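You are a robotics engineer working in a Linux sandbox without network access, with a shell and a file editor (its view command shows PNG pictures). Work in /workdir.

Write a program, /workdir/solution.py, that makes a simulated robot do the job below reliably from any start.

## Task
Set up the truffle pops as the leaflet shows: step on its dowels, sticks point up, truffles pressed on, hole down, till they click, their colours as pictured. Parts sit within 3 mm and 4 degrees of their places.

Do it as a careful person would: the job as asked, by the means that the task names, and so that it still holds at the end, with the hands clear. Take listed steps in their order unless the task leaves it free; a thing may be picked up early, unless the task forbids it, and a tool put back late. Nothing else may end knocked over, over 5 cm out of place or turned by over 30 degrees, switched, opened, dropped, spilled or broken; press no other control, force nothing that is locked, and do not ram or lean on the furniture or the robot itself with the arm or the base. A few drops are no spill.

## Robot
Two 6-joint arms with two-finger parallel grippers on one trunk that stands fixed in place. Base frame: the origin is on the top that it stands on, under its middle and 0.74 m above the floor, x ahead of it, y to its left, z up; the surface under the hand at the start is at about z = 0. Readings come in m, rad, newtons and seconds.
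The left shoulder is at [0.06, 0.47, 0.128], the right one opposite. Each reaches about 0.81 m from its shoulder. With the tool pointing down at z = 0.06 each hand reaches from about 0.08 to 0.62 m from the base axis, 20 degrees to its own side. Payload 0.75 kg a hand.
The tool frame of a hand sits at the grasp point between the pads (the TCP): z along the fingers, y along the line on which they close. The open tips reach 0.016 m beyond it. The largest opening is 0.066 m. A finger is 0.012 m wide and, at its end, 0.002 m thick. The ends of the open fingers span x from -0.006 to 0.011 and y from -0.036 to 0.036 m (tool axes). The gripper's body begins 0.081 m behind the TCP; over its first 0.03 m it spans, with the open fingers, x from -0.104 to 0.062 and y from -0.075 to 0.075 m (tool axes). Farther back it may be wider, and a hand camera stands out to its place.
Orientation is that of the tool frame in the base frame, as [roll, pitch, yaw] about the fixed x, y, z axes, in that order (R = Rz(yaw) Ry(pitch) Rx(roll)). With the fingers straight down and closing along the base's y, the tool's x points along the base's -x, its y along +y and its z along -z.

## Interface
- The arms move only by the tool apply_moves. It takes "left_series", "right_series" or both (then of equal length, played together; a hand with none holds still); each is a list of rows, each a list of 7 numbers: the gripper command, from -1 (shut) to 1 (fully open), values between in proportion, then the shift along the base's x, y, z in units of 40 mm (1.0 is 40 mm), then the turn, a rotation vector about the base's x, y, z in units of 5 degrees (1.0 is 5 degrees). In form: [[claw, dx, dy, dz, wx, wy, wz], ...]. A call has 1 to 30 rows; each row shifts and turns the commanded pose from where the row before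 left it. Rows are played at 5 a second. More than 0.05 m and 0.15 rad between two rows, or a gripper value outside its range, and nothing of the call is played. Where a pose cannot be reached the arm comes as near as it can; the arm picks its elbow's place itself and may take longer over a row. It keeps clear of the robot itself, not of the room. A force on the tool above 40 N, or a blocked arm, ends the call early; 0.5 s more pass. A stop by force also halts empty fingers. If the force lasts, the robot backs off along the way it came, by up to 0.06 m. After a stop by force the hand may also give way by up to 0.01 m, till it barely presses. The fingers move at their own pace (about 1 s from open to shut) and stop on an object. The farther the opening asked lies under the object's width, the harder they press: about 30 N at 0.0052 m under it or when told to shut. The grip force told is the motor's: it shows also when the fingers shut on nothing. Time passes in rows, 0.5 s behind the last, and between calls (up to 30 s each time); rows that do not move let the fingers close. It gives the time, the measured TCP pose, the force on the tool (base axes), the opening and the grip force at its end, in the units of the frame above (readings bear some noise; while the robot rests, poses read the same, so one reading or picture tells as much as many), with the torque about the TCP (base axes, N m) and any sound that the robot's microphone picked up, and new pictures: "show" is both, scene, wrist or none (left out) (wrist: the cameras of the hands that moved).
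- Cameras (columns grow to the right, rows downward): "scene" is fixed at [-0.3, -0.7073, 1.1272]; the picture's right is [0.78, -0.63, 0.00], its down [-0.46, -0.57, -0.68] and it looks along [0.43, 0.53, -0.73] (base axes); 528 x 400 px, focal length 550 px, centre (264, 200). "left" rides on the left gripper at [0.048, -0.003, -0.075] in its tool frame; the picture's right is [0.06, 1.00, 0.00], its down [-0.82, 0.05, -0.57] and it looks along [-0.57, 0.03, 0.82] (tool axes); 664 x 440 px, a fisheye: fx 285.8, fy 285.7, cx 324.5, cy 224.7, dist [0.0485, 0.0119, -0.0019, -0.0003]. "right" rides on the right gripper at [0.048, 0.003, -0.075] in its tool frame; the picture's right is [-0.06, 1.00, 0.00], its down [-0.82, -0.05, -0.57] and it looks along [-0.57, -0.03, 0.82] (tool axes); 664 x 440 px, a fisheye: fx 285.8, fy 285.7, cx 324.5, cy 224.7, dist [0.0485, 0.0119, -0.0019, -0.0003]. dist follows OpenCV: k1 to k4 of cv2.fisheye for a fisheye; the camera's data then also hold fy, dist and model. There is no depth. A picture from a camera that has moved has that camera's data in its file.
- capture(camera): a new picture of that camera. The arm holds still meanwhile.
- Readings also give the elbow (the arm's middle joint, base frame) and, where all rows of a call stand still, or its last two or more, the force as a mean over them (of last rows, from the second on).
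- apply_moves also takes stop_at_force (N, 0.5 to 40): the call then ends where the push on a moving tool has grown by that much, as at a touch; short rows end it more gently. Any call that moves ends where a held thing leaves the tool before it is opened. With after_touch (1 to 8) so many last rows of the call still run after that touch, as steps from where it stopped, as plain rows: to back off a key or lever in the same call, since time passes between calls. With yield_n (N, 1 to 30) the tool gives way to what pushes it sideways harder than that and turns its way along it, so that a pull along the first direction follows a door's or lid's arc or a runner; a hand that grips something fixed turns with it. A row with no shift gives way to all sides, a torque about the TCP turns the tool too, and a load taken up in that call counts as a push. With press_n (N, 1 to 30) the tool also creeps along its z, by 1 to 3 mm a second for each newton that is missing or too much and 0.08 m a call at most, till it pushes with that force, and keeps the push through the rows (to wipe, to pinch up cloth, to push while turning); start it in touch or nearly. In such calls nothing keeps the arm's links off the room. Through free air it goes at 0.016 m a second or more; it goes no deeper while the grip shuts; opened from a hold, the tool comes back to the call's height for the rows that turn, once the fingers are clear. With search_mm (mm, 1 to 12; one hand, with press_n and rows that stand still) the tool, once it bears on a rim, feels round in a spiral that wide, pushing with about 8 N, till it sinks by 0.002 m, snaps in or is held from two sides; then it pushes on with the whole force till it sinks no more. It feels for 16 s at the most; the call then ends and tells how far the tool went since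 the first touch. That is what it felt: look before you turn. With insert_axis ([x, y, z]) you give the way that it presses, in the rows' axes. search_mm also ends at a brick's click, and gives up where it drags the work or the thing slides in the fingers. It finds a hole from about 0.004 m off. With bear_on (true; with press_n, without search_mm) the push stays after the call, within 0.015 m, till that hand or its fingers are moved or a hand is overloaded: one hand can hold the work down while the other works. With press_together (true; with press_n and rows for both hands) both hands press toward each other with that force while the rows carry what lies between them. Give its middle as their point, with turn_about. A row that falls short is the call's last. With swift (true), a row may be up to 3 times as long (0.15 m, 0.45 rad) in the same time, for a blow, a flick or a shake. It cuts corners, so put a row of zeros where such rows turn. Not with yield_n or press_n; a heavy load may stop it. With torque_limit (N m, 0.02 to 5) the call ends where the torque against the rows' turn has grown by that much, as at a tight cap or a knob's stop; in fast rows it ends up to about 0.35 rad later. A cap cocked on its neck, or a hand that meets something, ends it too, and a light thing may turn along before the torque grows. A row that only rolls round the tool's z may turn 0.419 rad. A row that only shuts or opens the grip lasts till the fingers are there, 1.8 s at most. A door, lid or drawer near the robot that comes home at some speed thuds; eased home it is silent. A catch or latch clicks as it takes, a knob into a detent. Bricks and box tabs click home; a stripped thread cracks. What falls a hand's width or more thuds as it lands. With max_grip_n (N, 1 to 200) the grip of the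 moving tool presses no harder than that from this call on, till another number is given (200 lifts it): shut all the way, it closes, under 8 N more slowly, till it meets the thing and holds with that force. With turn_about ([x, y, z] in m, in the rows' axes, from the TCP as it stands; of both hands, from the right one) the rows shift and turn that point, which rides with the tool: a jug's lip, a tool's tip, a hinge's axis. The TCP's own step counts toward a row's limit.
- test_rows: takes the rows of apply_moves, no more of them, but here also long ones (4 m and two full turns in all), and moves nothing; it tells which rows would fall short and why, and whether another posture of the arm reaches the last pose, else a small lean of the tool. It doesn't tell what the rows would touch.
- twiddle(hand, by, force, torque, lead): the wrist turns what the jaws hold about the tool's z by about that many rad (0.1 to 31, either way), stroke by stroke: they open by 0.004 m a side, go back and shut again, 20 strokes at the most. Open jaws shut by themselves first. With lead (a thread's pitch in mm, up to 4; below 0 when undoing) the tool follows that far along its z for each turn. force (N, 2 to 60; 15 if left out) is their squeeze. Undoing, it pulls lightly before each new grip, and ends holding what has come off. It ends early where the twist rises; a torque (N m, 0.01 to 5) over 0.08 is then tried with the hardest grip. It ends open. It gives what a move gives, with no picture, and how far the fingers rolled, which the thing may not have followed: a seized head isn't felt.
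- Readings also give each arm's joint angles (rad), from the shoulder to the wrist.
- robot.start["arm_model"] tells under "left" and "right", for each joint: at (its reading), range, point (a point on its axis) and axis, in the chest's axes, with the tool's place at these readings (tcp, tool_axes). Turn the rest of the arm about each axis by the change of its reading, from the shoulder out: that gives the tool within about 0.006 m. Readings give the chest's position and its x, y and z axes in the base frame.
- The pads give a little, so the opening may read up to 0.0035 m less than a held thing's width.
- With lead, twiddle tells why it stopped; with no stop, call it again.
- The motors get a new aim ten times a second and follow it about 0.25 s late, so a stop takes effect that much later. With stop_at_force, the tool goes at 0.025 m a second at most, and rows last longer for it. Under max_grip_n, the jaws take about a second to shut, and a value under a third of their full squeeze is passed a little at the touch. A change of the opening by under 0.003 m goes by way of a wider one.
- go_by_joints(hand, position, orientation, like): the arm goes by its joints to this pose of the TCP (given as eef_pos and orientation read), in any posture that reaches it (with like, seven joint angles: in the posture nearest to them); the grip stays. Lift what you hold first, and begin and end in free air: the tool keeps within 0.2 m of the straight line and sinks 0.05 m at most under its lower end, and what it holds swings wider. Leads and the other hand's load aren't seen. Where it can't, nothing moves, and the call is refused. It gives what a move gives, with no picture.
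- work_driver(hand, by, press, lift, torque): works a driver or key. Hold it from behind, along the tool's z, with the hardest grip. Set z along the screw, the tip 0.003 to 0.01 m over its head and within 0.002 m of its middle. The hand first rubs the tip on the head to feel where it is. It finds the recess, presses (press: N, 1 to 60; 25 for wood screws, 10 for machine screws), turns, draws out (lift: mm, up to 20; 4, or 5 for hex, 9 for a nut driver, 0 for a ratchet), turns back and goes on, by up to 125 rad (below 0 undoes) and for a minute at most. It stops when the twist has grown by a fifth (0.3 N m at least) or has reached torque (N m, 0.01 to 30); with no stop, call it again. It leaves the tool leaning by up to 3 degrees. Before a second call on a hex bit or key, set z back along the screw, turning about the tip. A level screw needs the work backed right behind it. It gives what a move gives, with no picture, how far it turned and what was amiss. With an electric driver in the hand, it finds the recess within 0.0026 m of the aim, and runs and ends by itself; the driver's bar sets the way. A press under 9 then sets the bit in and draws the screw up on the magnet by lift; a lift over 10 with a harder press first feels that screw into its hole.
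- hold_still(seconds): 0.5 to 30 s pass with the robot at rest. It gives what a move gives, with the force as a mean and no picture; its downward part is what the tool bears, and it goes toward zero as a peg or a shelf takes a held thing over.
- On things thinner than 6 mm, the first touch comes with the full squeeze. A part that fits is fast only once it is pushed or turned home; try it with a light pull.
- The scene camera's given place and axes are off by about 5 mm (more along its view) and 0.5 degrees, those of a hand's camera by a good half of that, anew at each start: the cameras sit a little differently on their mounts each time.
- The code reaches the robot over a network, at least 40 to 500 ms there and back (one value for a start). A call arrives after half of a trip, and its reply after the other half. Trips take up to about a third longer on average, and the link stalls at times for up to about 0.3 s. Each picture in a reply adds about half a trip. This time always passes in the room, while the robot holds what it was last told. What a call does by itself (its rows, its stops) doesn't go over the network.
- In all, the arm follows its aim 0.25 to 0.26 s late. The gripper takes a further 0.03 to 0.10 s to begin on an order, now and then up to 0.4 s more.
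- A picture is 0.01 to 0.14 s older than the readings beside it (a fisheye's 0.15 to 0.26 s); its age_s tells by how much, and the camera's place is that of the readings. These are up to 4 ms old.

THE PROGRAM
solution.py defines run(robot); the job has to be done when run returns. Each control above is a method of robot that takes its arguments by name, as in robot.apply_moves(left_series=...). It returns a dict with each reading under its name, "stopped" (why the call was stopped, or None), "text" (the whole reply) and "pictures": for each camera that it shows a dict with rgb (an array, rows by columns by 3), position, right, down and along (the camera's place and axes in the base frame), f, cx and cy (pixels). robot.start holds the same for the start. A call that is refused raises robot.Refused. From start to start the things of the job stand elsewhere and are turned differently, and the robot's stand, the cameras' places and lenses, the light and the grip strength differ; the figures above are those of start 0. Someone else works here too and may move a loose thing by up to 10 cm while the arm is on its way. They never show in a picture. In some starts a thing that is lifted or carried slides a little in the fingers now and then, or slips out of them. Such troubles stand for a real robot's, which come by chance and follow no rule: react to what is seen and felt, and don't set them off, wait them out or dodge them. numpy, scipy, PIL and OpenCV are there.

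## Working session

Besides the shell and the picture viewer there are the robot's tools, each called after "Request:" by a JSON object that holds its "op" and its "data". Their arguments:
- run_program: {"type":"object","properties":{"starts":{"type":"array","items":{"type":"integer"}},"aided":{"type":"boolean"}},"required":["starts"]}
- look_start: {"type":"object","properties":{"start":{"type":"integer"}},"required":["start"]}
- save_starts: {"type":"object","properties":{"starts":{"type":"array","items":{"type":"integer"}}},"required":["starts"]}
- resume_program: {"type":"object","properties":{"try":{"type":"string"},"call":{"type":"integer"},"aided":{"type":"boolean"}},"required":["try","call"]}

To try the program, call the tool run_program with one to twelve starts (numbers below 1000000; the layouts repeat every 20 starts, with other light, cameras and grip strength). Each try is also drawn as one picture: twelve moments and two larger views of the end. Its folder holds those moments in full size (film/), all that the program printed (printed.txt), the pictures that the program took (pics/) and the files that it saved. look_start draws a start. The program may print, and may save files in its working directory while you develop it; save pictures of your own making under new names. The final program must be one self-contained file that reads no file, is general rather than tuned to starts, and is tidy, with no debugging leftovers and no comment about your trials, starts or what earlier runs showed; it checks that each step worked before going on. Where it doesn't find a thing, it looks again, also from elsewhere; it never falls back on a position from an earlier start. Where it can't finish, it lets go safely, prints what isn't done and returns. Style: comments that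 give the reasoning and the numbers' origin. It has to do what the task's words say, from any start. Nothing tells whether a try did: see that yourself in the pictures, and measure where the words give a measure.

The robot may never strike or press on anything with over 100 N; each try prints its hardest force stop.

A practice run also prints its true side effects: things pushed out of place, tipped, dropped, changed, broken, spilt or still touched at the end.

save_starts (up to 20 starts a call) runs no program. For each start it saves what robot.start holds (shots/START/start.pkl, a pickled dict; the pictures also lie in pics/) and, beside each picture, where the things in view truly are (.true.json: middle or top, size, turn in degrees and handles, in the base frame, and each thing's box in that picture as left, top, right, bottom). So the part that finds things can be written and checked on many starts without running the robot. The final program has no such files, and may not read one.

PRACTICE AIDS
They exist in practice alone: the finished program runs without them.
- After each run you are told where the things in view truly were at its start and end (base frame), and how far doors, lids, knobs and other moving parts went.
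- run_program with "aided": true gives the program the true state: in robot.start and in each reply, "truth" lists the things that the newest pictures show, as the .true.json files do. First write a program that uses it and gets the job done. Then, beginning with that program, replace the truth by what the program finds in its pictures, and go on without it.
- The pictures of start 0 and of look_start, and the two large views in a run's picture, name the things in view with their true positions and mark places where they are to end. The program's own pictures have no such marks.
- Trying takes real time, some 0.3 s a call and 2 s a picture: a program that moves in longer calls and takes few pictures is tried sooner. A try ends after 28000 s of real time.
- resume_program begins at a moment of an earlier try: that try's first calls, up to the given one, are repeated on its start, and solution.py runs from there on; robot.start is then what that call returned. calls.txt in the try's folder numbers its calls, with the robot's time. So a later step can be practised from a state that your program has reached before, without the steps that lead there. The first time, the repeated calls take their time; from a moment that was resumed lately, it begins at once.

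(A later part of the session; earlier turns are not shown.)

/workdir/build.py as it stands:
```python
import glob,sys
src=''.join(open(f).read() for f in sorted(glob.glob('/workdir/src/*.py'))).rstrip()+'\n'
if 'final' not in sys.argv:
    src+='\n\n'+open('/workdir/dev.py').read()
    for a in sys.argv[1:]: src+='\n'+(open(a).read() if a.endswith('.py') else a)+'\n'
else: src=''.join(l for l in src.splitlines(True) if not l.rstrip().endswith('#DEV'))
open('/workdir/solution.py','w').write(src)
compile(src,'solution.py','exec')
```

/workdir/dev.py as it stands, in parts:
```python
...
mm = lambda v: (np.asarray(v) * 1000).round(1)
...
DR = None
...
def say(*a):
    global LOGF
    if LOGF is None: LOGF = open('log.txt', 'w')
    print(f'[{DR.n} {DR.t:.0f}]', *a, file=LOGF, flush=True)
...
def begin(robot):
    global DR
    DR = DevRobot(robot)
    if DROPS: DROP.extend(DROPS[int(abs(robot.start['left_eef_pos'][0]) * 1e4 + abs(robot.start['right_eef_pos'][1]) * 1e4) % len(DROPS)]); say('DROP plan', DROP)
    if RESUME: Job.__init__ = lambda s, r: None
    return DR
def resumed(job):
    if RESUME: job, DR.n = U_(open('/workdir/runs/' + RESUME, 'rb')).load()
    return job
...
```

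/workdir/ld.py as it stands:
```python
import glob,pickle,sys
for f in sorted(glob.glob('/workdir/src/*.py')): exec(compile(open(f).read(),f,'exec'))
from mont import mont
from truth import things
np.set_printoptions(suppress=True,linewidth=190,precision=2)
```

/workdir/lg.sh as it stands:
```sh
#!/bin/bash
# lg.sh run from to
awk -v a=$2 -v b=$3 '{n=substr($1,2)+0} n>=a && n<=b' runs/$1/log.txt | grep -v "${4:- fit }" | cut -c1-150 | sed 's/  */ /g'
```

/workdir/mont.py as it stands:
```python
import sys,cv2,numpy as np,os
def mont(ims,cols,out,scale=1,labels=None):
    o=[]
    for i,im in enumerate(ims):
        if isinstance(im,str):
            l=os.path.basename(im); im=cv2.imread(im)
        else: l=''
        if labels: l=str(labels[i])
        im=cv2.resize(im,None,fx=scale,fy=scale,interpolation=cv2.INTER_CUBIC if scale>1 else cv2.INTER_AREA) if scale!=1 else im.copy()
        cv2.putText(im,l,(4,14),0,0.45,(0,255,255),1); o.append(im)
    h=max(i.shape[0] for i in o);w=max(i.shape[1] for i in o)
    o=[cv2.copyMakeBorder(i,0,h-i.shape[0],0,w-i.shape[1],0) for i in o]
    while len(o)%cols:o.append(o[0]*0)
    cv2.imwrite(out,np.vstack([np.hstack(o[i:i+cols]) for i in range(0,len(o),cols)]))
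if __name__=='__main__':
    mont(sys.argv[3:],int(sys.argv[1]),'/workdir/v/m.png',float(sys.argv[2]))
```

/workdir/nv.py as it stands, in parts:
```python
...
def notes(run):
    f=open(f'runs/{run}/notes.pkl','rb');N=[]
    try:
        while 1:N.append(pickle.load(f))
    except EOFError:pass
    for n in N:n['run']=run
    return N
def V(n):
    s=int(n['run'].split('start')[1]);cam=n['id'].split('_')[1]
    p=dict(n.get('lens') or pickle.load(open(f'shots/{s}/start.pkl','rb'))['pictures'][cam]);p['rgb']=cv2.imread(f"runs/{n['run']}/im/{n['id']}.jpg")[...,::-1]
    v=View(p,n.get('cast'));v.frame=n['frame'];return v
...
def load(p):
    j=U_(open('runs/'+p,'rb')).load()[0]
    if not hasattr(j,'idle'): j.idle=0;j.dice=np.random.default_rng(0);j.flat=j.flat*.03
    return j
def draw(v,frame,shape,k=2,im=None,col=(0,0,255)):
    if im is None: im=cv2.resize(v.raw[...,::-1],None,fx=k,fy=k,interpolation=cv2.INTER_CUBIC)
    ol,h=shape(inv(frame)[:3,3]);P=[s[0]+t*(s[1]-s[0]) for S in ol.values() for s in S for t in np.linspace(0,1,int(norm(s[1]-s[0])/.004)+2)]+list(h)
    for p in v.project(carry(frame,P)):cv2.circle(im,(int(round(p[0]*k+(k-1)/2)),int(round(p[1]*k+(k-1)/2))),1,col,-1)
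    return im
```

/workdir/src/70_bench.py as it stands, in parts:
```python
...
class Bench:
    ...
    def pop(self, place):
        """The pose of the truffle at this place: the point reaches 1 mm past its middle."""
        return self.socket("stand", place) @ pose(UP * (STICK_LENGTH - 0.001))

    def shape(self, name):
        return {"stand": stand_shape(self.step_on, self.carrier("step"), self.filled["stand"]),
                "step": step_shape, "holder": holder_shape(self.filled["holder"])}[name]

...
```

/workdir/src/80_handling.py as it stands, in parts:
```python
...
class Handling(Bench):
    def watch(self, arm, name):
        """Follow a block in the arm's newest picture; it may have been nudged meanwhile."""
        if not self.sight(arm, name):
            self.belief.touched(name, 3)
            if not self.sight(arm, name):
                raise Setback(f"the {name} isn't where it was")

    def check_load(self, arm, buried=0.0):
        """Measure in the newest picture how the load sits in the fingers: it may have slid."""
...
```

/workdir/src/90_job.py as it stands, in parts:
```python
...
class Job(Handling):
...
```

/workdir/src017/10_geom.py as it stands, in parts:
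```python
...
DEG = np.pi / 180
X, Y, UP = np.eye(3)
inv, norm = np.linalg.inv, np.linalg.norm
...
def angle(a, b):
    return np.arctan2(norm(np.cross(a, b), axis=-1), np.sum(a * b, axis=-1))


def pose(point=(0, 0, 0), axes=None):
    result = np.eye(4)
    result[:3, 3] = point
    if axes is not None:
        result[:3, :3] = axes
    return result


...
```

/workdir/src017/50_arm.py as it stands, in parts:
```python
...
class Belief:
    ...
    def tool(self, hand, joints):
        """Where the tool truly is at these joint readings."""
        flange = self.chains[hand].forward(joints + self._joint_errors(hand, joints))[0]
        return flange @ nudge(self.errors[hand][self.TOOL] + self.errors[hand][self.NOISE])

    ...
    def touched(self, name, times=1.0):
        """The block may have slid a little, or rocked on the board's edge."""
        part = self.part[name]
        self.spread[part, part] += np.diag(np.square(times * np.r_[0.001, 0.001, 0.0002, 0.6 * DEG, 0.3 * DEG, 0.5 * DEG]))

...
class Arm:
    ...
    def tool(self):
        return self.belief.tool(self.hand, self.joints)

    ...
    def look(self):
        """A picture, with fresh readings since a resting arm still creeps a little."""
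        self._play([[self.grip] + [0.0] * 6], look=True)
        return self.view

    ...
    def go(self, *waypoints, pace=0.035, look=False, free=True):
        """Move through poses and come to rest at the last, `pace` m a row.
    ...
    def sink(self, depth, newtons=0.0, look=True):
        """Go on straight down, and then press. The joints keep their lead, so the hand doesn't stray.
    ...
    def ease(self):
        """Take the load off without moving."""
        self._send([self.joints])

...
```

View /workdir/v/m.png

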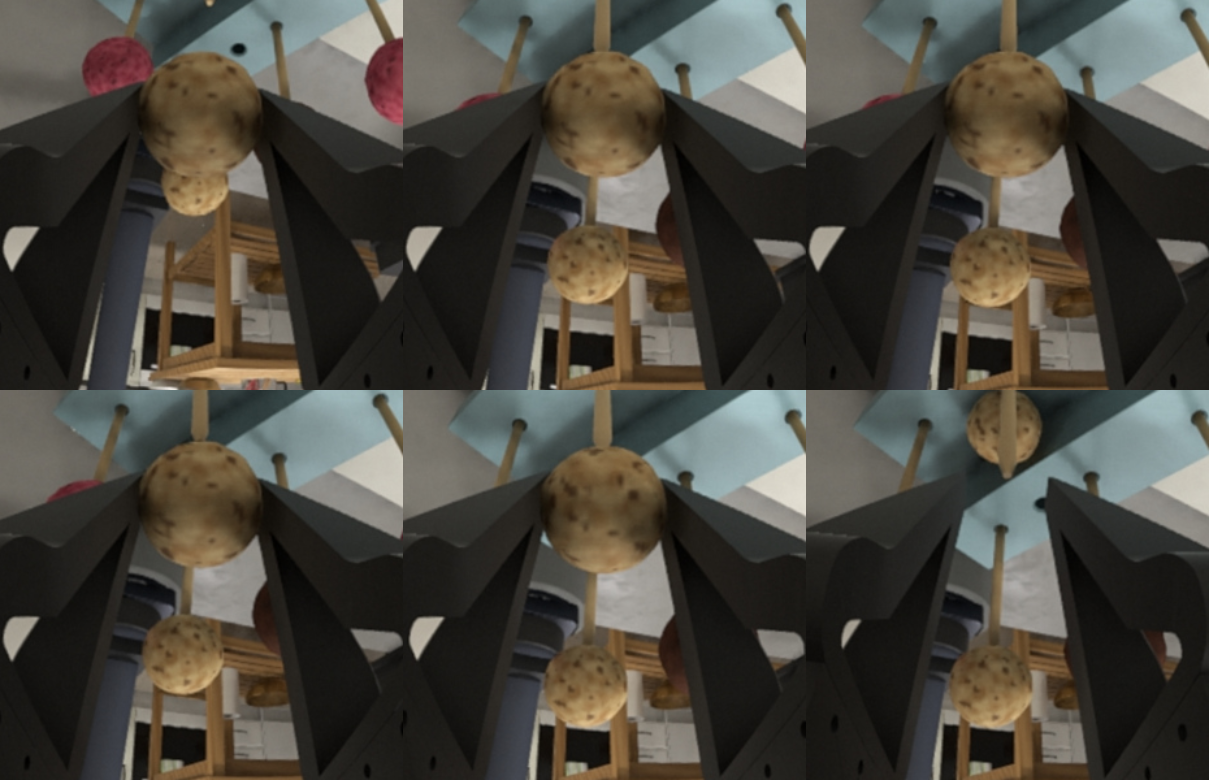

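```bash
cd /workdir && python3 - <<'E'
import glob,re
for f in sorted(glob.glob('runs/01[3-9]_*/log.txt')):
    L=[l.rstrip() for l in open(f) if ' fit ' not in l and 'skin' not in l and 'load moved' not in l]
    for i,l in enumerate(L):
        if 'LOOSE' in l:
            b=[x for x in L[max(0,i-3):i] if ' over ' in x][-1:]
            a=[x for x in L[i-1:i+4] if 'heard' in x or 'SETB' in x]
            print(f[5:16],re.sub(' +',' ',b[0] if b else '')[:75],'=>',[x[x.index(']')+1:].strip()[:30] for x in a])
E
grep -h ">> heard" runs/01[579]_*/log.txt | sed 's/.*>> //' | sort | uniq -c | sort -rn | head; grep -n "POP\|heard" runs/019_start33/log.txt
```

```text
014_start1/ [217 535] over [2.3 1.5 0.3] [-0.5 1.9 0.7] [1.5 5. 6.6] TRUE d[ 1.7 0.4 -1 => ['>> heard: snap']
014_start1/ [266 658] over [ 0.7 0.5 -0.7] [ 0.3 -0.7 0. ] [ 0.7 -2.9 7.7] TRUE d[ 0.4  => ['>> heard: snap']
014_start1/ [295 725] over [ 1.4 -0.4 -0.5] [ 1.9 6.3 -1.9] [0.6 0.8 6.9] TRUE d[ 2.1 - => ['>> heard: snap']
015_start24 [206 530] over [0. 0.6 0.8] [ 0.3 -6.1 -1.4] [-0.2 -1.1 5.1] TRUE d[ 1.1 1. => ['>> heard: snap']
015_start26 [245 657] over [-4.4 0.3 0.3] [-0.1 0.3 0.1] [0.6 0.1 2.8] TRUE d[ 11.3 9.6 => ['SETBACK the right hand has no ']
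015_start32 [330 861] over [0.5 5.2 1.3] [-1.6 0.6 -0. ] [2.1 5.4 3.5] TRUE d[ 2.8 1.2  => ['>> heard: snap']
017_start25 [300 844] over [-0.2 1.3 2.5] [ 0.1 -0.4 0.1] [2.9 9.7 3. ] TRUE d[-3.1 -0. => ['>> heard: snap']
017_start28 [274 658] over [-2.9 0.5 0.1] [-0.3 -0.2 -0.2] [-0.7 -2.3 7.8] TRUE d[ 6.8  => []
017_start28 [278 664] over [-4.6 -1.1 1.5] [0.5 1.7 0. ] [-0.7 -0.1 3.9] TRUE d[ 8. -1. => ['>> heard: snap']
017_start28 [327 789] over [-0.7 0.8 8. ] [ 1.8 10.4 -1.1] [ 0.4 -1.1 3.1] TRUE d[ 4.9  => ['>> heard: snap']
017_start28 [478 1165] over [ 5.6 -0.2 1. ] [ 0.2 -0.5 -0.3] [ 0.6 -1.5 3.6] None => []
017_start28 [482 1171] over [ 4.1 -0.4 -0.2] [ 0.2 -1.7 0.5] [-1.4 2.8 1.3] None => []
017_start28 [486 1177] over [ 5.2 -1.8 -0.7] [ 0.1 -2.6 -0.3] [-1.6 2.2 1.6] None => ['>> heard: snap']
017_start39 [357 973] over [ 1. -1.4 0.2] [-0.4 -1.7 0.4] [-0.6 -2.2 6.5] TRUE d[ 0.3 - => []
017_start39 [361 980] over [-0.6 -1.7 0.2] [0.2 0. 3.6] [ 0.3 -1.5 3. ] TRUE d[ 0.7 -1. => []
017_start39 [365 987] over [-0.1 -1.6 0.2] [ 0.3 -0.2 3.4] [-0.9 -3.1 4.3] TRUE d[ 0.3  => ["SETBACK the truffle doesn't cl"]
017_start39 [386 1053] over [ 1.9 -3.3 0.4] [ 0. -0.1 -0.3] [-0.3 -3.7 5.3] TRUE d[ 0.3 => []
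017_start39 [390 1060] over [ 1.3 -3.5 0.4] [ 0.3 -0.1 -0.4] [0.3 2.2 3. ] TRUE d[ 0.8  => []
017_start39 [394 1067] over [ 2. -3.8 0.2] [ 0.4 -0.2 -0.5] [0.4 0.5 4.8] TRUE d[ 1.2 - => ["SETBACK the truffle doesn't cl"]
017_start39 [416 1136] over [ 3. -3.2 2.1] [ 0.1 -0.6 -0.3] [0.5 2.4 5.3] TRUE d[ 0.6 - => []
017_start39 [420 1143] over [ 2.1 -4.9 0.3] [ 0.2 -0.2 -0.4] [-0.1 -2.2 3.5] TRUE d[ 1. => []
017_start39 [424 1150] over [ 2.6 -5.5 0.2] [ 0.2 -0.2 -0.4] [0.7 2.5 3.8] TRUE d[ 1. - => ["SETBACK the truffle doesn't cl"]
019_start25 [355 1024] over [-0.5 0.3 11.1] [-0.3 31.5 1.5] [ 1.1 -0.9 5.3] None => ['SETBACK the left hand has no p', 'SETBACK no almond truffle is t', 'SETBACK the almond truffle isn']
019_start33 [380 972] over [-2.8 0.1 0.9] [-0.4 0.1 0.2] [-0.7 -2.5 6.9] TRUE d[ 4.3 0. => []
019_start33 [384 978] over [-3.3 -0.6 0.7] [1.6 1.2 0.2] [ 1.5 -0.9 3. ] TRUE d[ 4.2 0. => []
019_start33 [388 985] over [-3.4 -0.7 0.3] [1.9 1.1 0.2] [-0.5 2.5 3.9] TRUE d[ 4.3 -0. => ["SETBACK the truffle doesn't cl"]
019_start52 [359 872] over [ 5.1 7.3 -0.2] [-2.5 0.3 0.5] [-1.5 -2.7 5.6] TRUE d[ 3.7 1 => ['>> heard: snap']
019_start62 [391 1055] over [6.2 2.3 0.7] [-0.3 0.3 0.4] [0.8 2.4 3.5] TRUE d[-3.3 1.8  => ['>> heard: snap']
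    234 heard: snap
      8 heard: thud
      1 heard: thud | stopped in row 22 (left hand): the held thing left the tool; the commanded pose is now the measured one
302:[209 527]    >> heard: snap
306:[212 532]    POP 3 TRUE d[ 3.2 -4.7  1.4] z0.148 yaw116.0 tilt4
325:[230 583]    >> heard: snap
329:[233 588]    POP 2 TRUE d[1.7 0.7 0.9] z0.149 yaw179.0 tilt4
353:[256 650]    >> heard: snap
357:[259 654]    POP 1 TRUE d[ 1.  -0.7  0.5] z0.15 yaw15.0 tilt4
378:[279 709]    >> heard: snap
382:[282 714]    POP 0 TRUE d[ 1.4 -0.3  0.8] z0.151 yaw53.0 tilt4
421:[327 833]    >> heard: snap
427:[330 838]    POP 7 TRUE d[ 2.7 -3.   3.5] z0.119 yaw55.0 tilt4
```

```bash
cd /workdir && python3 - <<'E'
import cv2,numpy as np,os
from mont import mont
ims=[cv2.resize(cv2.imread(f'runs/019_start33/im/{i}.jpg')[0:330,170:480],None,fx=1.3,fy=1.3) for i in ('0372_left','0378_left','0380_left','0392_left')]
print([f for f in sorted(os.listdir('runs/019_start33/im')) if '0392'<f<'0404'])
ims+=[cv2.resize(cv2.imread(f'runs/019_start33/im/{f}'),None,fx=.6,fy=.6) for f in sorted(os.listdir('runs/019_start33/im')) if '0393'<f<'0402'][:2]
mont(ims,3,'v/m.png')
E
```

```text
['0392_left.jpg', '0398_right.jpg', '0401_right.jpg', '0402_left.jpg']
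```

View /workdir/v/m.png

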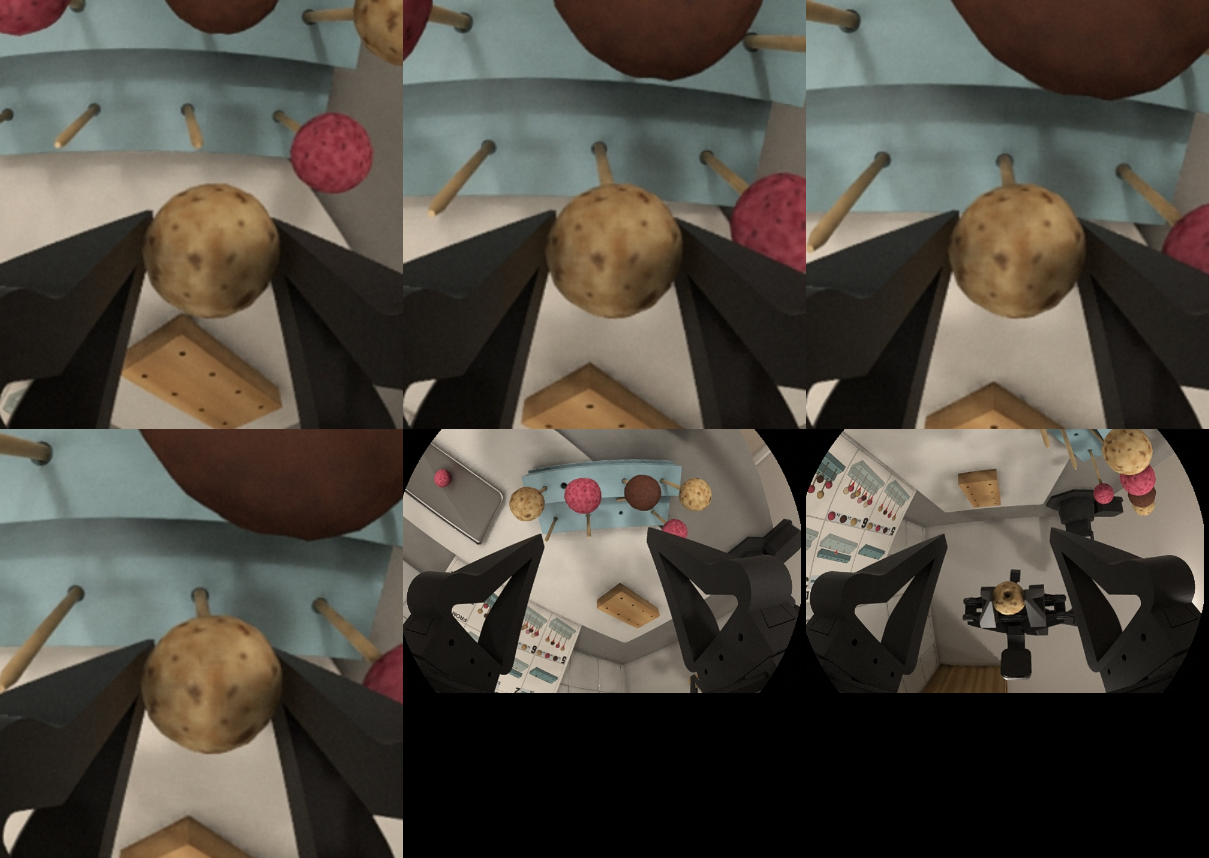

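```bash
cd /workdir && cat > a19.py <<'E'
import glob,re,numpy as np,sys
np.set_printoptions(suppress=True,linewidth=200,precision=1)
R=[]
for f in sorted(glob.glob('runs/'+(sys.argv[1] if len(sys.argv)>1 else '01[5-9]')+'_*/log.txt')):
    if '017_start39' in f: continue
    L=[l.rstrip() for l in open(f) if ' fit ' not in l and 'skin' not in l and 'load moved' not in l]
    on=False
    for i,l in enumerate(L):
        if 'TRUFFLE' in l:on=True
        if 'STICK' in l or 'FALLEN' in l:on=False
        if on and ' over ' in l:
            v=[np.array(x.split(),float) for x in re.findall(r'\[([^\]]*)\]',l)[1:4]]
            if v[0][2]<2.2: R.append(np.r_[np.hypot(*v[0][:2]),v[0][2],np.hypot(*v[1][:2]),v[2][2],'snap' in L[i-1],'LOOSE' in L[i-1]+L[i-2]])
R=np.array(R);R=R[R[:,5]==0]
for lo,hi in ((0,1),(1,2),(2,3),(3,4),(4,5),(5,6),(6,20)):
    m=(R[:,0]>=lo)&(R[:,0]<hi);print(lo,hi,m.sum(),'clicked',int(R[m,4].sum()))
print(R[R[:,4]==0]);print(np.percentile(R[R[:,4]==1,:4],[5,50,95,100],axis=0))
E
python3 a19.py
```

```text
0 1 35 clicked 33
1 2 61 clicked 60
2 3 41 clicked 39
3 4 22 clicked 21
4 5 13 clicked 12
5 6 5 clicked 3
6 20 14 clicked 12
[[ 0.6  0.8  6.1  5.1  0.   0. ]
 [ 4.4  0.3  0.3  2.8  0.   0. ]
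 [ 5.2  1.3  1.7  3.5  0.   0. ]
 [ 2.9  0.1  0.4  7.8  0.   0. ]
 [ 5.6  1.   0.5  3.6  0.   0. ]
 [ 3.1  1.4  0.5 10.6  0.   0. ]
 [ 2.8  0.9  0.4  6.9  0.   0. ]
 [ 0.6  1.5  0.6  8.   0.   0. ]
 [ 1.5  1.1  2.4  7.7  0.   0. ]
 [ 8.9 -0.2  2.5  5.6  0.   0. ]
 [ 6.6  0.7  0.4  3.5  0.   0. ]]
[[ 0.5 -0.1  0.1  2.2]
 [ 1.9  1.   0.6  6.2]
 [ 6.9  2.   2.1  9.6]
 [10.5  2.1  5.3 11.2]]
```

```bash
cd /workdir && for r in 015_start24 015_start32 017_start25 017_start28 019_start52 019_start62; do grep -v " fit \|skin" runs/$r/log.txt | grep -B2 -A3 LOOSE | cut -c1-140 | sed 's/  */ /g'; done | head -90; cat > x_click.py <<'E'
def run(robot):
    robot=begin(robot);job=resumed(Job(robot));arm=job.arms[0];place=6;load=arm.load
    def seat(): return job.pop(place)
    def show(t):
        arm.look();job.belief.touched('stand');job.watch(arm,'stand');job.check_load(arm)
        p=(arm.tool@load.frame)[:3,3]
        say(t,mm(p-seat()[:3,3]),arm.force,arm.clicks,[(x['name'],x['centre'],x['tilt']) for x in DR.truth if norm((x['centre']-p)[:2])<.015])
    show('start')
    T=arm.tool;c=seat()[:3,3]-(T@load.frame)[:3,3];c[2]=0
    arm.sink(0,8);show('more force');arm.ease()
    for d in ([0,0],[3,0],[0,3],[-3,0],[0,-3],[0,0]):
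        if arm.clicks>1: break
        arm.go(pose(c+np.r_[d,0]/1000)@T,pace=.002,free=False);show(f'moved {d}')
        arm.sink(0,3);show('pressed')
E
python3 build.py x_click.py "RESUME='019_start33/ck/392.pkl'"; python3 -c "
from nv import *
j=load('019_start33/ck/392.pkl');print([a.clicks for a in j.arms])"
```

```text
[205 527] over [ 4.1 -0.4 9.8] [ 0.7 -5.1 -1.3] [1.2 1.5 2.8] TRUE d[ 0.7 3.4 -1.1] z0.159 yaw31.0 tilt5
[206 530] over [0. 0.6 0.8] [ 0.3 -6.1 -1.4] [-0.2 -1.1 5.1] TRUE d[ 1.1 1.6 -1.1] z0.15 yaw31.0 tilt5
[208 533] LOOSE
[209 534] >> heard: snap
[209 534] load moved [-1. 0.1 0.8] [-0. -0. 0.]
[209 534] over [-1. 1.1 2. ] [-0.4 -0.3 -1.3] [0.9 2.2 0.7] TRUE d[ 1.6 3.3 -1.3] z0.151 yaw31.0 tilt2
[330 861] over [0.5 5.2 1.3] [-1.6 0.6 -0. ] [2.1 5.4 3.5] TRUE d[ 2.8 1.2 -0.8] z0.122 yaw-90.0 tilt6
[331 863] >> heard: snap
[332 864] LOOSE
[333 866] load moved [0. 0.3 2.5] [ 0. 0. -0.]
[333 866] over [0.6 3.4 0.3] [ 3.4 -1.6 0.6] [2.5 4.5 0.2] TRUE d[2.5 1.6 1.3] z0.125 yaw-90.0 tilt6
[336 871] POP 7 TRUE d[-0.9 0.4 1.6] z0.125 yaw-90.0 tilt6
[300 844] over [-0.2 1.3 2.5] [ 0.1 -0.4 0.1] [2.9 9.7 3. ] TRUE d[-3.1 -0.4 -0.9] z0.12 yaw175.0 tilt3
[301 846] >> heard: snap
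[302 848] LOOSE
[303 850] load moved [-0.1 -0.2 -1.2] [-0. -0. 0.]
[303 850] over [2.1 1.6 1. ] [1.1 0.4 0.1] [1.5 7.6 2.4] TRUE d[-4.1 -0.6 -0.4] z0.119 yaw175.0 tilt2
[306 856] POP 7 TRUE d[-4.6 1.7 0.8] z0.119 yaw175.0 tilt2
[273 656] over [-0.6 -0.8 7.6] [-0. -0.1 -0.2] [-0.7 -0.6 2.7] TRUE d[ 6.6 -0.9 -1.6] z0.155 yaw11.0 tilt2
[274 658] over [-2.9 0.5 0.1] [-0.3 -0.2 -0.2] [-0.7 -2.3 7.8] TRUE d[ 6.8 -1.5 -1.1] z0.148 yaw11.0 tilt2
[276 661] LOOSE
[277 662] load moved [-2. -0.2 3.5] [ 0. -0. -0.]
[277 662] over [-4.5 -0.1 4.1] [0.8 1.6 0. ] [0.6 0. 0.2] TRUE d[ 7.4 -1.5 -3. ] z0.15 yaw13.0 tilt6
[278 664] over [-4.6 -1.1 1.5] [0.5 1.7 0. ] [-0.7 -0.1 3.9] TRUE d[ 8. -1.4 -2.5] z0.148 yaw13.0 tilt6
[280 666] LOOSE
[281 668] >> heard: snap
[281 668] load moved [-1. -0.1 1.8] [ 0. 0. -0.]
[281 668] over [-4.9 -1.7 3.2] [ 0.8 1.7 -0.1] [ 0.6 0.6 -0.2] TRUE d[ 7.4 -0.7 -3.2] z0.149 yaw14.0 tilt2
--
[327 789] load moved [ 0.3 0.1 -0.1] [ 2.1 10.6 -1. ]
[327 789] over [-0.7 0.8 8. ] [ 1.8 10.4 -1.1] [ 0.4 -1.1 3.1] TRUE d[ 4.9 -2. -1.8] z0.156 yaw114.0 tilt14
[329 792] LOOSE
[330 794] load moved [-1.6 0.4 -3.9] [ 0. -0. -0.]
[330 794] over [-0.4 -1.4 4. ] [-2.5 0.7 0.1] [ 0.5 -2.5 0.6] TRUE d[ 5.2 -1.5 -1.7] z0.152 yaw111.0 tilt4
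[331 795] >> heard: snap
--
[477 1163] over [-0.2 -1. 5.6] [ 0.6 -1. 0.4] [-0.1 -0.8 2.7] None
[478 1165] over [ 5.6 -0.2 1. ] [ 0.2 -0.5 -0.3] [ 0.6 -1.5 3.6] None
[480 1168] LOOSE
[481 1169] load moved [-2.1 0.2 1.5] [-0. 0. -0.]
[481 1169] over [ 3.2 -0.9 0.6] [ 0.6 -2.3 0.7] [ 1.2 -2.8 0.4] None
[482 1171] over [ 4.1 -0.4 -0.2] [ 0.2 -1.7 0.5] [-1.4 2.8 1.3] None
[484 1173] LOOSE
[485 1175] load moved [ 0.3 -0.1 1.8] [ 0. -0. -0.]
[485 1175] over [ 3.1 -0.9 0.7] [ 0.7 -2.5 0.6] [ 2.5 -4.2 1.4] None
[486 1177] over [ 5.2 -1.8 -0.7] [ 0.1 -2.6 -0.3] [-1.6 2.2 1.6] None
[488 1179] LOOSE
[489 1180] >> heard: snap
[489 1180] load moved [-6.3 0.1 2.4] [-0. 0. -0.]
[489 1180] over [-1.1 -2.1 0.7] [ 0.6 -2.3 0.4] [ 2.1 -2.4 0.3] None
[358 869] over [ 0.9 -0.1 7.4] [-0.2 0.7 0.4] [0.4 1.2 2.9] TRUE d[ 2.9 1. -0.7] z0.126 yaw150.0 tilt2
[359 872] over [ 5.1 7.3 -0.2] [-2.5 0.3 0.5] [-1.5 -2.7 5.6] TRUE d[ 3.7 1.2 -0.5] z0.119 yaw150.0 tilt2
[361 874] LOOSE
[362 876] >> heard: snap
[362 876] load moved [-0.6 -0. 2. ] [-0. 0. 0.]
[362 876] over [3.3 5.6 3.6] [1.4 0.5 0.3] [-0.3 -0.3 -0.4] TRUE d[ 2.4 -0.3 -0.8] z0.122 yaw149.0 tilt10
[391 1055] over [6.2 2.3 0.7] [-0.3 0.3 0.4] [0.8 2.4 3.5] TRUE d[-3.3 1.8 0.5] z0.123 yaw-118.0 tilt3
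[392 1056] >> heard: snap
[393 1058] LOOSE
[394 1060] load moved [-2.1 0.1 1.7] [-0. -0. -0.]
[394 1060] over [2.8 2.7 0. ] [ 1.1 -3. 0.5] [ 4.6 10.6 1.6] TRUE d[-2.7 1.7 0.7] z0.123 yaw-119.0 tilt6
[397 1065] POP 5 None
[1, 4]
```

Request:
{"op": "resume_program", "data": {"try": "019_start33", "call": 392, "aided": true}}

```text
start 33: the program ran to its end; ended at 998 s after 4 calls; force stops 0; side effects: pop ball7 is still touched; picture: runs/020_start33/film.png
truly, at the start (base frame, m): pop stand middle [0.21, 0.04, 0.033], turned 136.0 degrees; upper step middle [0.464, 0.047, 0.029], turned -115.0 degrees; pop stick middle [0.357, 0.356, 0.07], turned -90.0 degrees; pop stick middle [0.357, 0.314, 0.07], turned -90.0 degrees; pop stick middle [0.357, 0.272, 0.07], turned -90.0 degrees; pop stick middle [0.357, 0.23, 0.07], turned -90.0 degrees; pop stick middle [0.407, 0.356, 0.07], turned -90.0 degrees; pop stick middle [0.407, 0.314, 0.07], turned -90.0 degrees; pop stick middle [0.407, 0.272, 0.07], turned -90.0 degrees; pop stick middle [0.407, 0.23, 0.07], turned -90.0 degrees; raspberry truffle middle [0.357, -0.217, 0.033], turned -58.0 degrees; cocoa truffle middle [0.259, -0.289, 0.029], turned 165.0 degrees; almond truffle middle [0.492, -0.264, 0.029], turned 17.0 degrees; raspberry truffle middle [0.299, -0.127, 0.029], turned -107.0 degrees; almond truffle middle [0.437, -0.272, 0.033], turned -54.0 degrees; raspberry truffle middle [0.498, -0.176, 0.029], turned 112.0 degrees
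truly, at the end (base frame, m): pop stand middle [0.21, 0.04, 0.033], turned 136.0 degrees; upper step middle [0.189, 0.02, 0.053], turned -44.0 degrees; pop stick middle [0.244, -0.036, 0.102], turned -89.0 degrees; pop stick middle [0.205, 0.001, 0.101], turned -111.0 degrees; pop stick middle [0.127, 0.076, 0.098], turned -126.0 degrees; pop stick middle [0.168, 0.117, 0.07], turned 151.0 degrees; pop stick middle [0.206, 0.08, 0.07], turned -76.0 degrees; pop stick middle [0.246, 0.043, 0.072], turned -105.0 degrees; pop stick middle [0.285, 0.006, 0.073], turned -75.0 degrees; raspberry truffle middle [0.357, -0.217, 0.033], turned -58.0 degrees; cocoa truffle middle [0.162, 0.038, 0.149], turned 179.0 degrees; almond truffle middle [0.123, 0.077, 0.148], turned 117.0 degrees; raspberry truffle middle [0.201, 0.0, 0.15], turned 13.0 degrees; almond truffle middle [0.24, -0.036, 0.151], turned 52.0 degrees; raspberry truffle middle [0.164, 0.118, 0.119], turned 55.0 degrees; cocoa truffle middle [0.334, -0.318, 0.033], turned 79.0 degrees
```

```bash
cd /workdir && cat runs/020_start33/log.txt | cut -c1-250; sed -n 372,393p runs/019_start33/calls.txt | cut -c1-150
```

```text
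[393 993]       fit l stand e428 h0 s0.2 [-0.2  0.1  0.1] [ 0. -0. -0.]
[393 993] start [-3.1 -2.7 -0.2] [-0.9  2.   8.5] 1 [('pop stick', [0.207, 0.079, 0.07], 5)]
[394 996]    >> heard: snap
[395 997]       fit l stand e420 h0 s1.0 [ 0.2 -0.1 -0. ] [ 0.6 -0.2 -0.1]
[395 997]    load moved [-0.7 -0.1  7.1] [ 0.  0. -0.]
[395 997] more force [-6.3 -2.1 -0.3] [ 0.1 -2.  14. ] 2 [('pop stick', [0.206, 0.079, 0.07], 6)]
372 953.0 s apply_moves
373 955.5 s apply_moves
374 957.4 s apply_moves
375 959.8 s apply_moves
376 962.2 s apply_moves
377 964.7 s apply_moves
378 967.1 s apply_moves
379 969.4 s apply_moves
380 971.8 s apply_moves
381 973.3 s apply_moves
382 974.6 s apply_moves
383 976.4 s apply_moves
384 978.3 s apply_moves
385 979.4 s apply_moves
386 980.7 s apply_moves
387 982.5 s apply_moves
388 984.6 s apply_moves
389 985.8 s apply_moves
390 987.1 s apply_moves
391 988.9 s apply_moves
392 991.6 s apply_moves
393 992.8 s apply_moves
```

```bash
cd /workdir && grep -n "SETBACK" runs/019_start34/log.txt | head -20; n=$(grep -m1 "stand isn't" runs/019_start34/log.txt | sed 's/\[\([0-9]*\).*/\1/'); ./lg.sh 019_start34 $((n-4)) $((n+14)) xxx; python3 - <<'E'
from nv import *
for s in (25,30,34,62,46):
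    run=f'019_start{s}';L=[l for l in open(f'runs/{run}/log.txt') if "almond truffle isn't" in l];n=int(L[0][1:].split()[0])
    ck=sorted(int(f.split('/')[-1][:-4]) for f in glob.glob(f'runs/{run}/ck/*'));a=load(f'{run}/ck/{max(c for c in ck if c<n)}.pkl');b=load(f'{run}/ck/{n}.pkl')
    print(s,n,[mm(t.middle) for t in a.truffles if t.flavour=='almond'],[mm(t.middle) for t in b.truffles if t.flavour=='almond'],mm(a.blocks['holder'][:3,3]))
N=[n for n in notes('019_start34') if n['tag']=='sight'];print([n['id'] for n in N])
j=load('019_start34/ck/'+str(sorted(int(f.split('/')[-1][:-4]) for f in glob.glob('runs/019_start34/ck/*'))[-2])+'.pkl')
mont([draw(V(n),n['T'],j.shape('stand'),k=1) for n in (N[0],N[-2])],2,'v/m.png')
E
```

```text
339:[221 529] SETBACK the almond truffle isn't where it was
449:[316 771] SETBACK the stand isn't where it was
462:[326 798] SETBACK the stand isn't where it was
473:[334 822] SETBACK the stand isn't where it was
505:[350 863] SETBACK the stand isn't where it was
614:[441 1115] SETBACK the stand isn't where it was
634:[454 1151] SETBACK the stand isn't where it was
650:[465 1182] SETBACK the stand isn't where it was
669:[477 1215] SETBACK the stand isn't where it was
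687:[489 1249] SETBACK the stand isn't where it was
721:[507 1296] SETBACK the stand isn't where it was
[313 765] fit r stand e369 h1 s1.0 [-0.3 0.2 -0.6] [-0.1 0.3 0.1]
[313 765] point 3 [-0. -1.3 -0. ] 0.52 0.5 TRUE d[1.9 1.2 1.3] z0.102 yaw-105.0 tilt0
[315 769] fit r stand e407 h1 s0.7 [ 0.2 0.3 -0.6] [-0. 0. 0.]
[315 769] sight stand True bare 5 edges 407 surprise 0.7
[315 769] settle [-1.1 1.8 1.9]
[316 771] fit r stand e368 h1 s1.2 [ 0. -0.3 -0.6] [-0. -0. -0.1]
[316 771] sight stand False bare 10 edges 368 surprise 1.2
[316 771] fit r stand e365 h1 s0.4 [ 0.1 -0.2 -0.2] [ 0.3 0.2 -0.1]
[316 771] sight stand False bare 9 edges 365 surprise 0.4
[316 771] SETBACK the stand isn't where it was
[322 786] fit l stand e553 h2 s1.4 [ 2.1 -5.4 -0. ] [ 1.1 -0.2 -1. ]
[322 786] fit l stand e553 h2 s2.0 [-17.9 -5.4 -0. ] [ 1.2 -0.2 -1. ]
[322 786] fit l stand e553 h2 s2.3 [22.1 -5.4 -0. ] [ 1.1 -0.2 -1. ]
[322 786] fit l stand e554 h2 s3.8 [-42.9 -5.4 -0. ] [ 1.2 -0.1 -1. ]
[322 786] fit l stand e313 h0 s1.4 [-7. -4.2 -1. ] [ 0.8 -0. -1. ]
[322 786] fit l stand e553 h2 s1.4 [ 2.1 -5.4 -0. ] [ 1.1 -0.2 -1. ]
[324 794] fit r stand e376 h1 s1.2 [-0.6 -0.9 0.4] [-0.6 0.4 0.1]
[324 794] point 3 [ 0.6 0.6 -0. ] 0.52 0.46 TRUE d[1.2 1.7 0. ] z0.102 yaw-105.0 tilt0
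[326 798] fit r stand e365 h1 s1.5 [-0. -0.3 -0.9] [-0.2 0.1 -0.2]
[326 798] sight stand False bare 9 edges 365 surprise 1.5
[326 798] fit r stand e364 h1 s0.6 [ 0.1 -0.2 -0.2] [ 0.1 0.5 -0.3]
[326 798] sight stand False bare 10 edges 364 surprise 0.6
[326 798] SETBACK the stand isn't where it was
25 395 [] [] [375.7 250.6  45.1]
30 207 [array([ 291.7, -310.1,   27. ]), array([ 490.6, -193.1,   27. ]), array([ 328.1, -426.3,   27. ])] [array([ 291.7, -310.1,   27. ]), array([ 328.1, -426.3,   27. ])] [379.2 262.7  44.8]
34 221 [array([485.7, -15.6,  27. ]), array([ 295. , -303.8,   27. ]), array([ 452.1, -472.1,   27. ]), array([338.9, 134.1,  27. ])] [array([485.7, -15.6,  27. ]), array([ 295. , -303.8,   27. ]), array([ 452.1, -472.1,   27. ])] [364.7 211.9  45.3]
62 266 [array([ 192.8, -221.4,   27. ]), array([ 453.6, -291.8,   27. ])] [array([ 453.6, -291.8,   27. ])] [325.3 297.4  44.8]
46 188 [array([ 188.3, -259.7,   27. ]), array([ 246.1, -185.6,   27. ]), array([ 422.6, -173.7,   27. ]), array([288.9, 288.5,  27. ])] [array([ 188.3, -259.7,   27. ]), array([ 246.1, -185.6,   27. ]), array([ 422.6, -173.7,   27. ])] [320.3 212.2  44.3]
['0023_right', '0023_right', '0294_right', '0295_right', '0315_right', '0316_right', '0316_right', '0326_right', '0326_right', '0334_right', '0334_right', '0340_right', '0343_right', '0346_right', '0347_right', '0350_right', '0350_right', '0416_right', '0419_right', '0439_right', '0441_right', '0441_right', '0453_right', '0454_right', '0454_right', '0462_right', '0465_right', '0465_right', '0475_right', '0476_right', '0477_right', '0477_right', '0487_right', '0489_right', '0489_right', '0497_right', '0502_right', '0503_right', '0504_right', '0507_right', '0507_right']
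```

View /workdir/v/m.png

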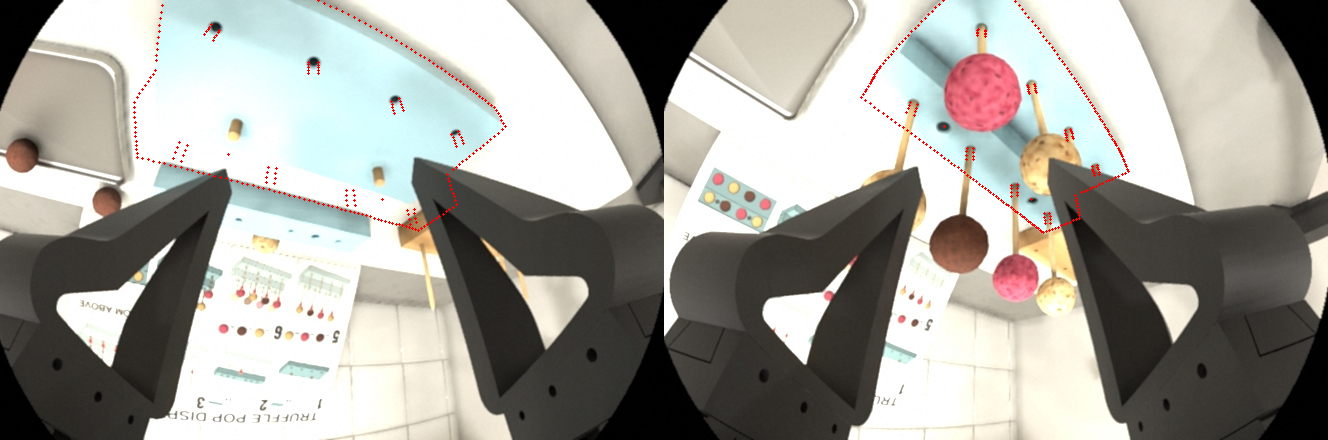

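```bash
cd /workdir && ls runs/019_start52/film | tail -4; grep -E "POP|point " runs/019_start52/log.txt | cut -c1-130 | sed 's/  */ /g' | tail -18;  python3 - <<'E'
from nv import *
for run in sorted(glob.glob('runs/019_*')):
    ck=sorted(int(f.split('/')[-1][:-4]) for f in glob.glob(f'{run}/ck/*'))
    print(run[-2:],[round(angle(load(f'{run[5:]}/ck/{c}.pkl').blocks['stand'][:3,2],UP)/DEG,1).item() for c in ck[1::3]+ck[-1:]])
E
```

```text
08_624s.png
09_732s.png
10_856s.png
11_964s.png
[164 379] point 6 [-3.8 3.5 -0.1] 0.43 0.32 TRUE d[3.1 2. 0.9] z0.074 yaw-75.0 tilt5
[180 410] point 7 [-1.3 3.5 -0.1] 0.48 0.38 TRUE d[2.9 0.7 0.3] z0.075 yaw-99.0 tilt5
[212 504] point 3 [-1.3 3.2 -0.1] 0.49 0.34 TRUE d[2.3 0.5 1.4] z0.103 yaw-113.0 tilt5
[221 520] POP 3 TRUE d[0.1 2.1 1.3] z0.152 yaw-120.0 tilt6
[236 564] point 2 [-1. 2.5 -0. ] 0.49 0.43 TRUE d[3.4 1.5 1. ] z0.101 yaw-100.0 tilt5
[243 577] POP 2 None
[258 620] point 1 [-1. 1.6 -0. ] 0.51 0.44 TRUE d[3.1 1.4 1.5] z0.1 yaw-114.0 tilt5
[267 636] POP 1 TRUE d[0.8 3.1 2.6] z0.15 yaw63.0 tilt5
[283 679] point 0 [-1.6 1.6 -0. ] 0.54 0.51 TRUE d[2.5 1.9 1.8] z0.099 yaw-130.0 tilt5
[290 691] POP 0 None
[304 732] point 7 [-1. 1.9 -0. ] 0.5 0.35 TRUE d[3.6 0.6 0.8] z0.075 yaw-99.0 tilt5
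[314 751] POP 7 TRUE d[-1.6 1.7 1.8] z0.125 yaw-71.0 tilt6
[329 798] point 6 [-0.3 4.5 -0.1] 0.49 0.39 TRUE d[ 3.5 -0.2 1.1] z0.074 yaw-76.0 tilt6
[338 816] POP 6 TRUE d[-1.7 1. 1.2] z0.123 yaw5.0 tilt6
[352 856] point 5 [-0. 4.1 -0.1] 0.52 0.42 TRUE d[ 3.8 -0.5 1.6] z0.073 yaw-143.0 tilt5
[365 880] POP 5 TRUE d[-2.4 0.8 2.7] z0.122 yaw150.0 tilt6
[380 925] point 4 [ 1.6 5.4 -0.2] 0.49 0.42 TRUE d[ 4.6 -2.2 4. ] z0.072 yaw-174.0 tilt5
[389 943] POP 4 TRUE d[-0.1 1.5 2.4] z0.121 yaw-76.0 tilt6
25 [0.6, 1.0, 1.3, 1.3, 1.2, 1.2, 1.2, 1.3, 2.6, 0.7, 0.6, 0.4, 0.5, 0.5, 0.5, 0.5, 0.4, 0.3, 0.4, 0.4, 0.4]
30 [1.0, 0.7, 1.0, 1.0, 0.5, 1.0, 1.3, 1.3, 2.0, 2.5, 2.5, 2.5, 2.3, 2.3]
33 [1.6, 2.2, 2.1, 1.7, 2.0, 2.0, 1.8, 1.8, 2.3, 1.1, 1.2, 1.3, 1.0, 0.9, 1.0, 1.0, 0.9]
34 [0.4, 0.2, 0.3, 0.6, 0.2, 0.1, 0.7, 0.9, 0.8, 0.2, 0.5, 0.2, 0.4, 0.7, 0.5, 0.6, 0.2]
43 [0.4, 0.4, 0.7, 0.4, 0.5, 0.6, 1.0, 0.8, 0.7, 0.7, 0.8, 0.8, 0.8, 0.8, 0.7, 0.7]
46 [0.3, 0.5, 0.5, 0.3, 0.2, 0.2, 0.3, 0.6, 0.8, 0.6, 1.4]
49 [0.3, 0.2, 0.4, 1.2, 0.4, 0.4, 0.3, 0.3, 0.8, 0.5, 1.4, 1.4, 1.4]
52 [0.3, 3.6, 4.2, 3.3, 3.9, 4.3, 4.3, 3.1, 2.0, 2.7]
56 [0.2, 0.3, 1.0, 1.4, 1.4, 0.7, 0.7, 0.7, 1.7, 0.3, 0.7, 0.7]
58 [0.3, 0.4, 0.4, 0.4, 0.6, 0.6, 0.9, 0.3, 0.7, 1.1]
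59 [0.3, 0.5, 0.6, 0.7, 0.3, 0.4, 0.4, 0.4, 1.0, 0.5]
62 [0.2, 3.1, 2.6, 3.7, 3.3, 2.9, 1.9, 2.3, 1.6, 2.8, 2.7, 2.7, 0.4, 0.4]
```

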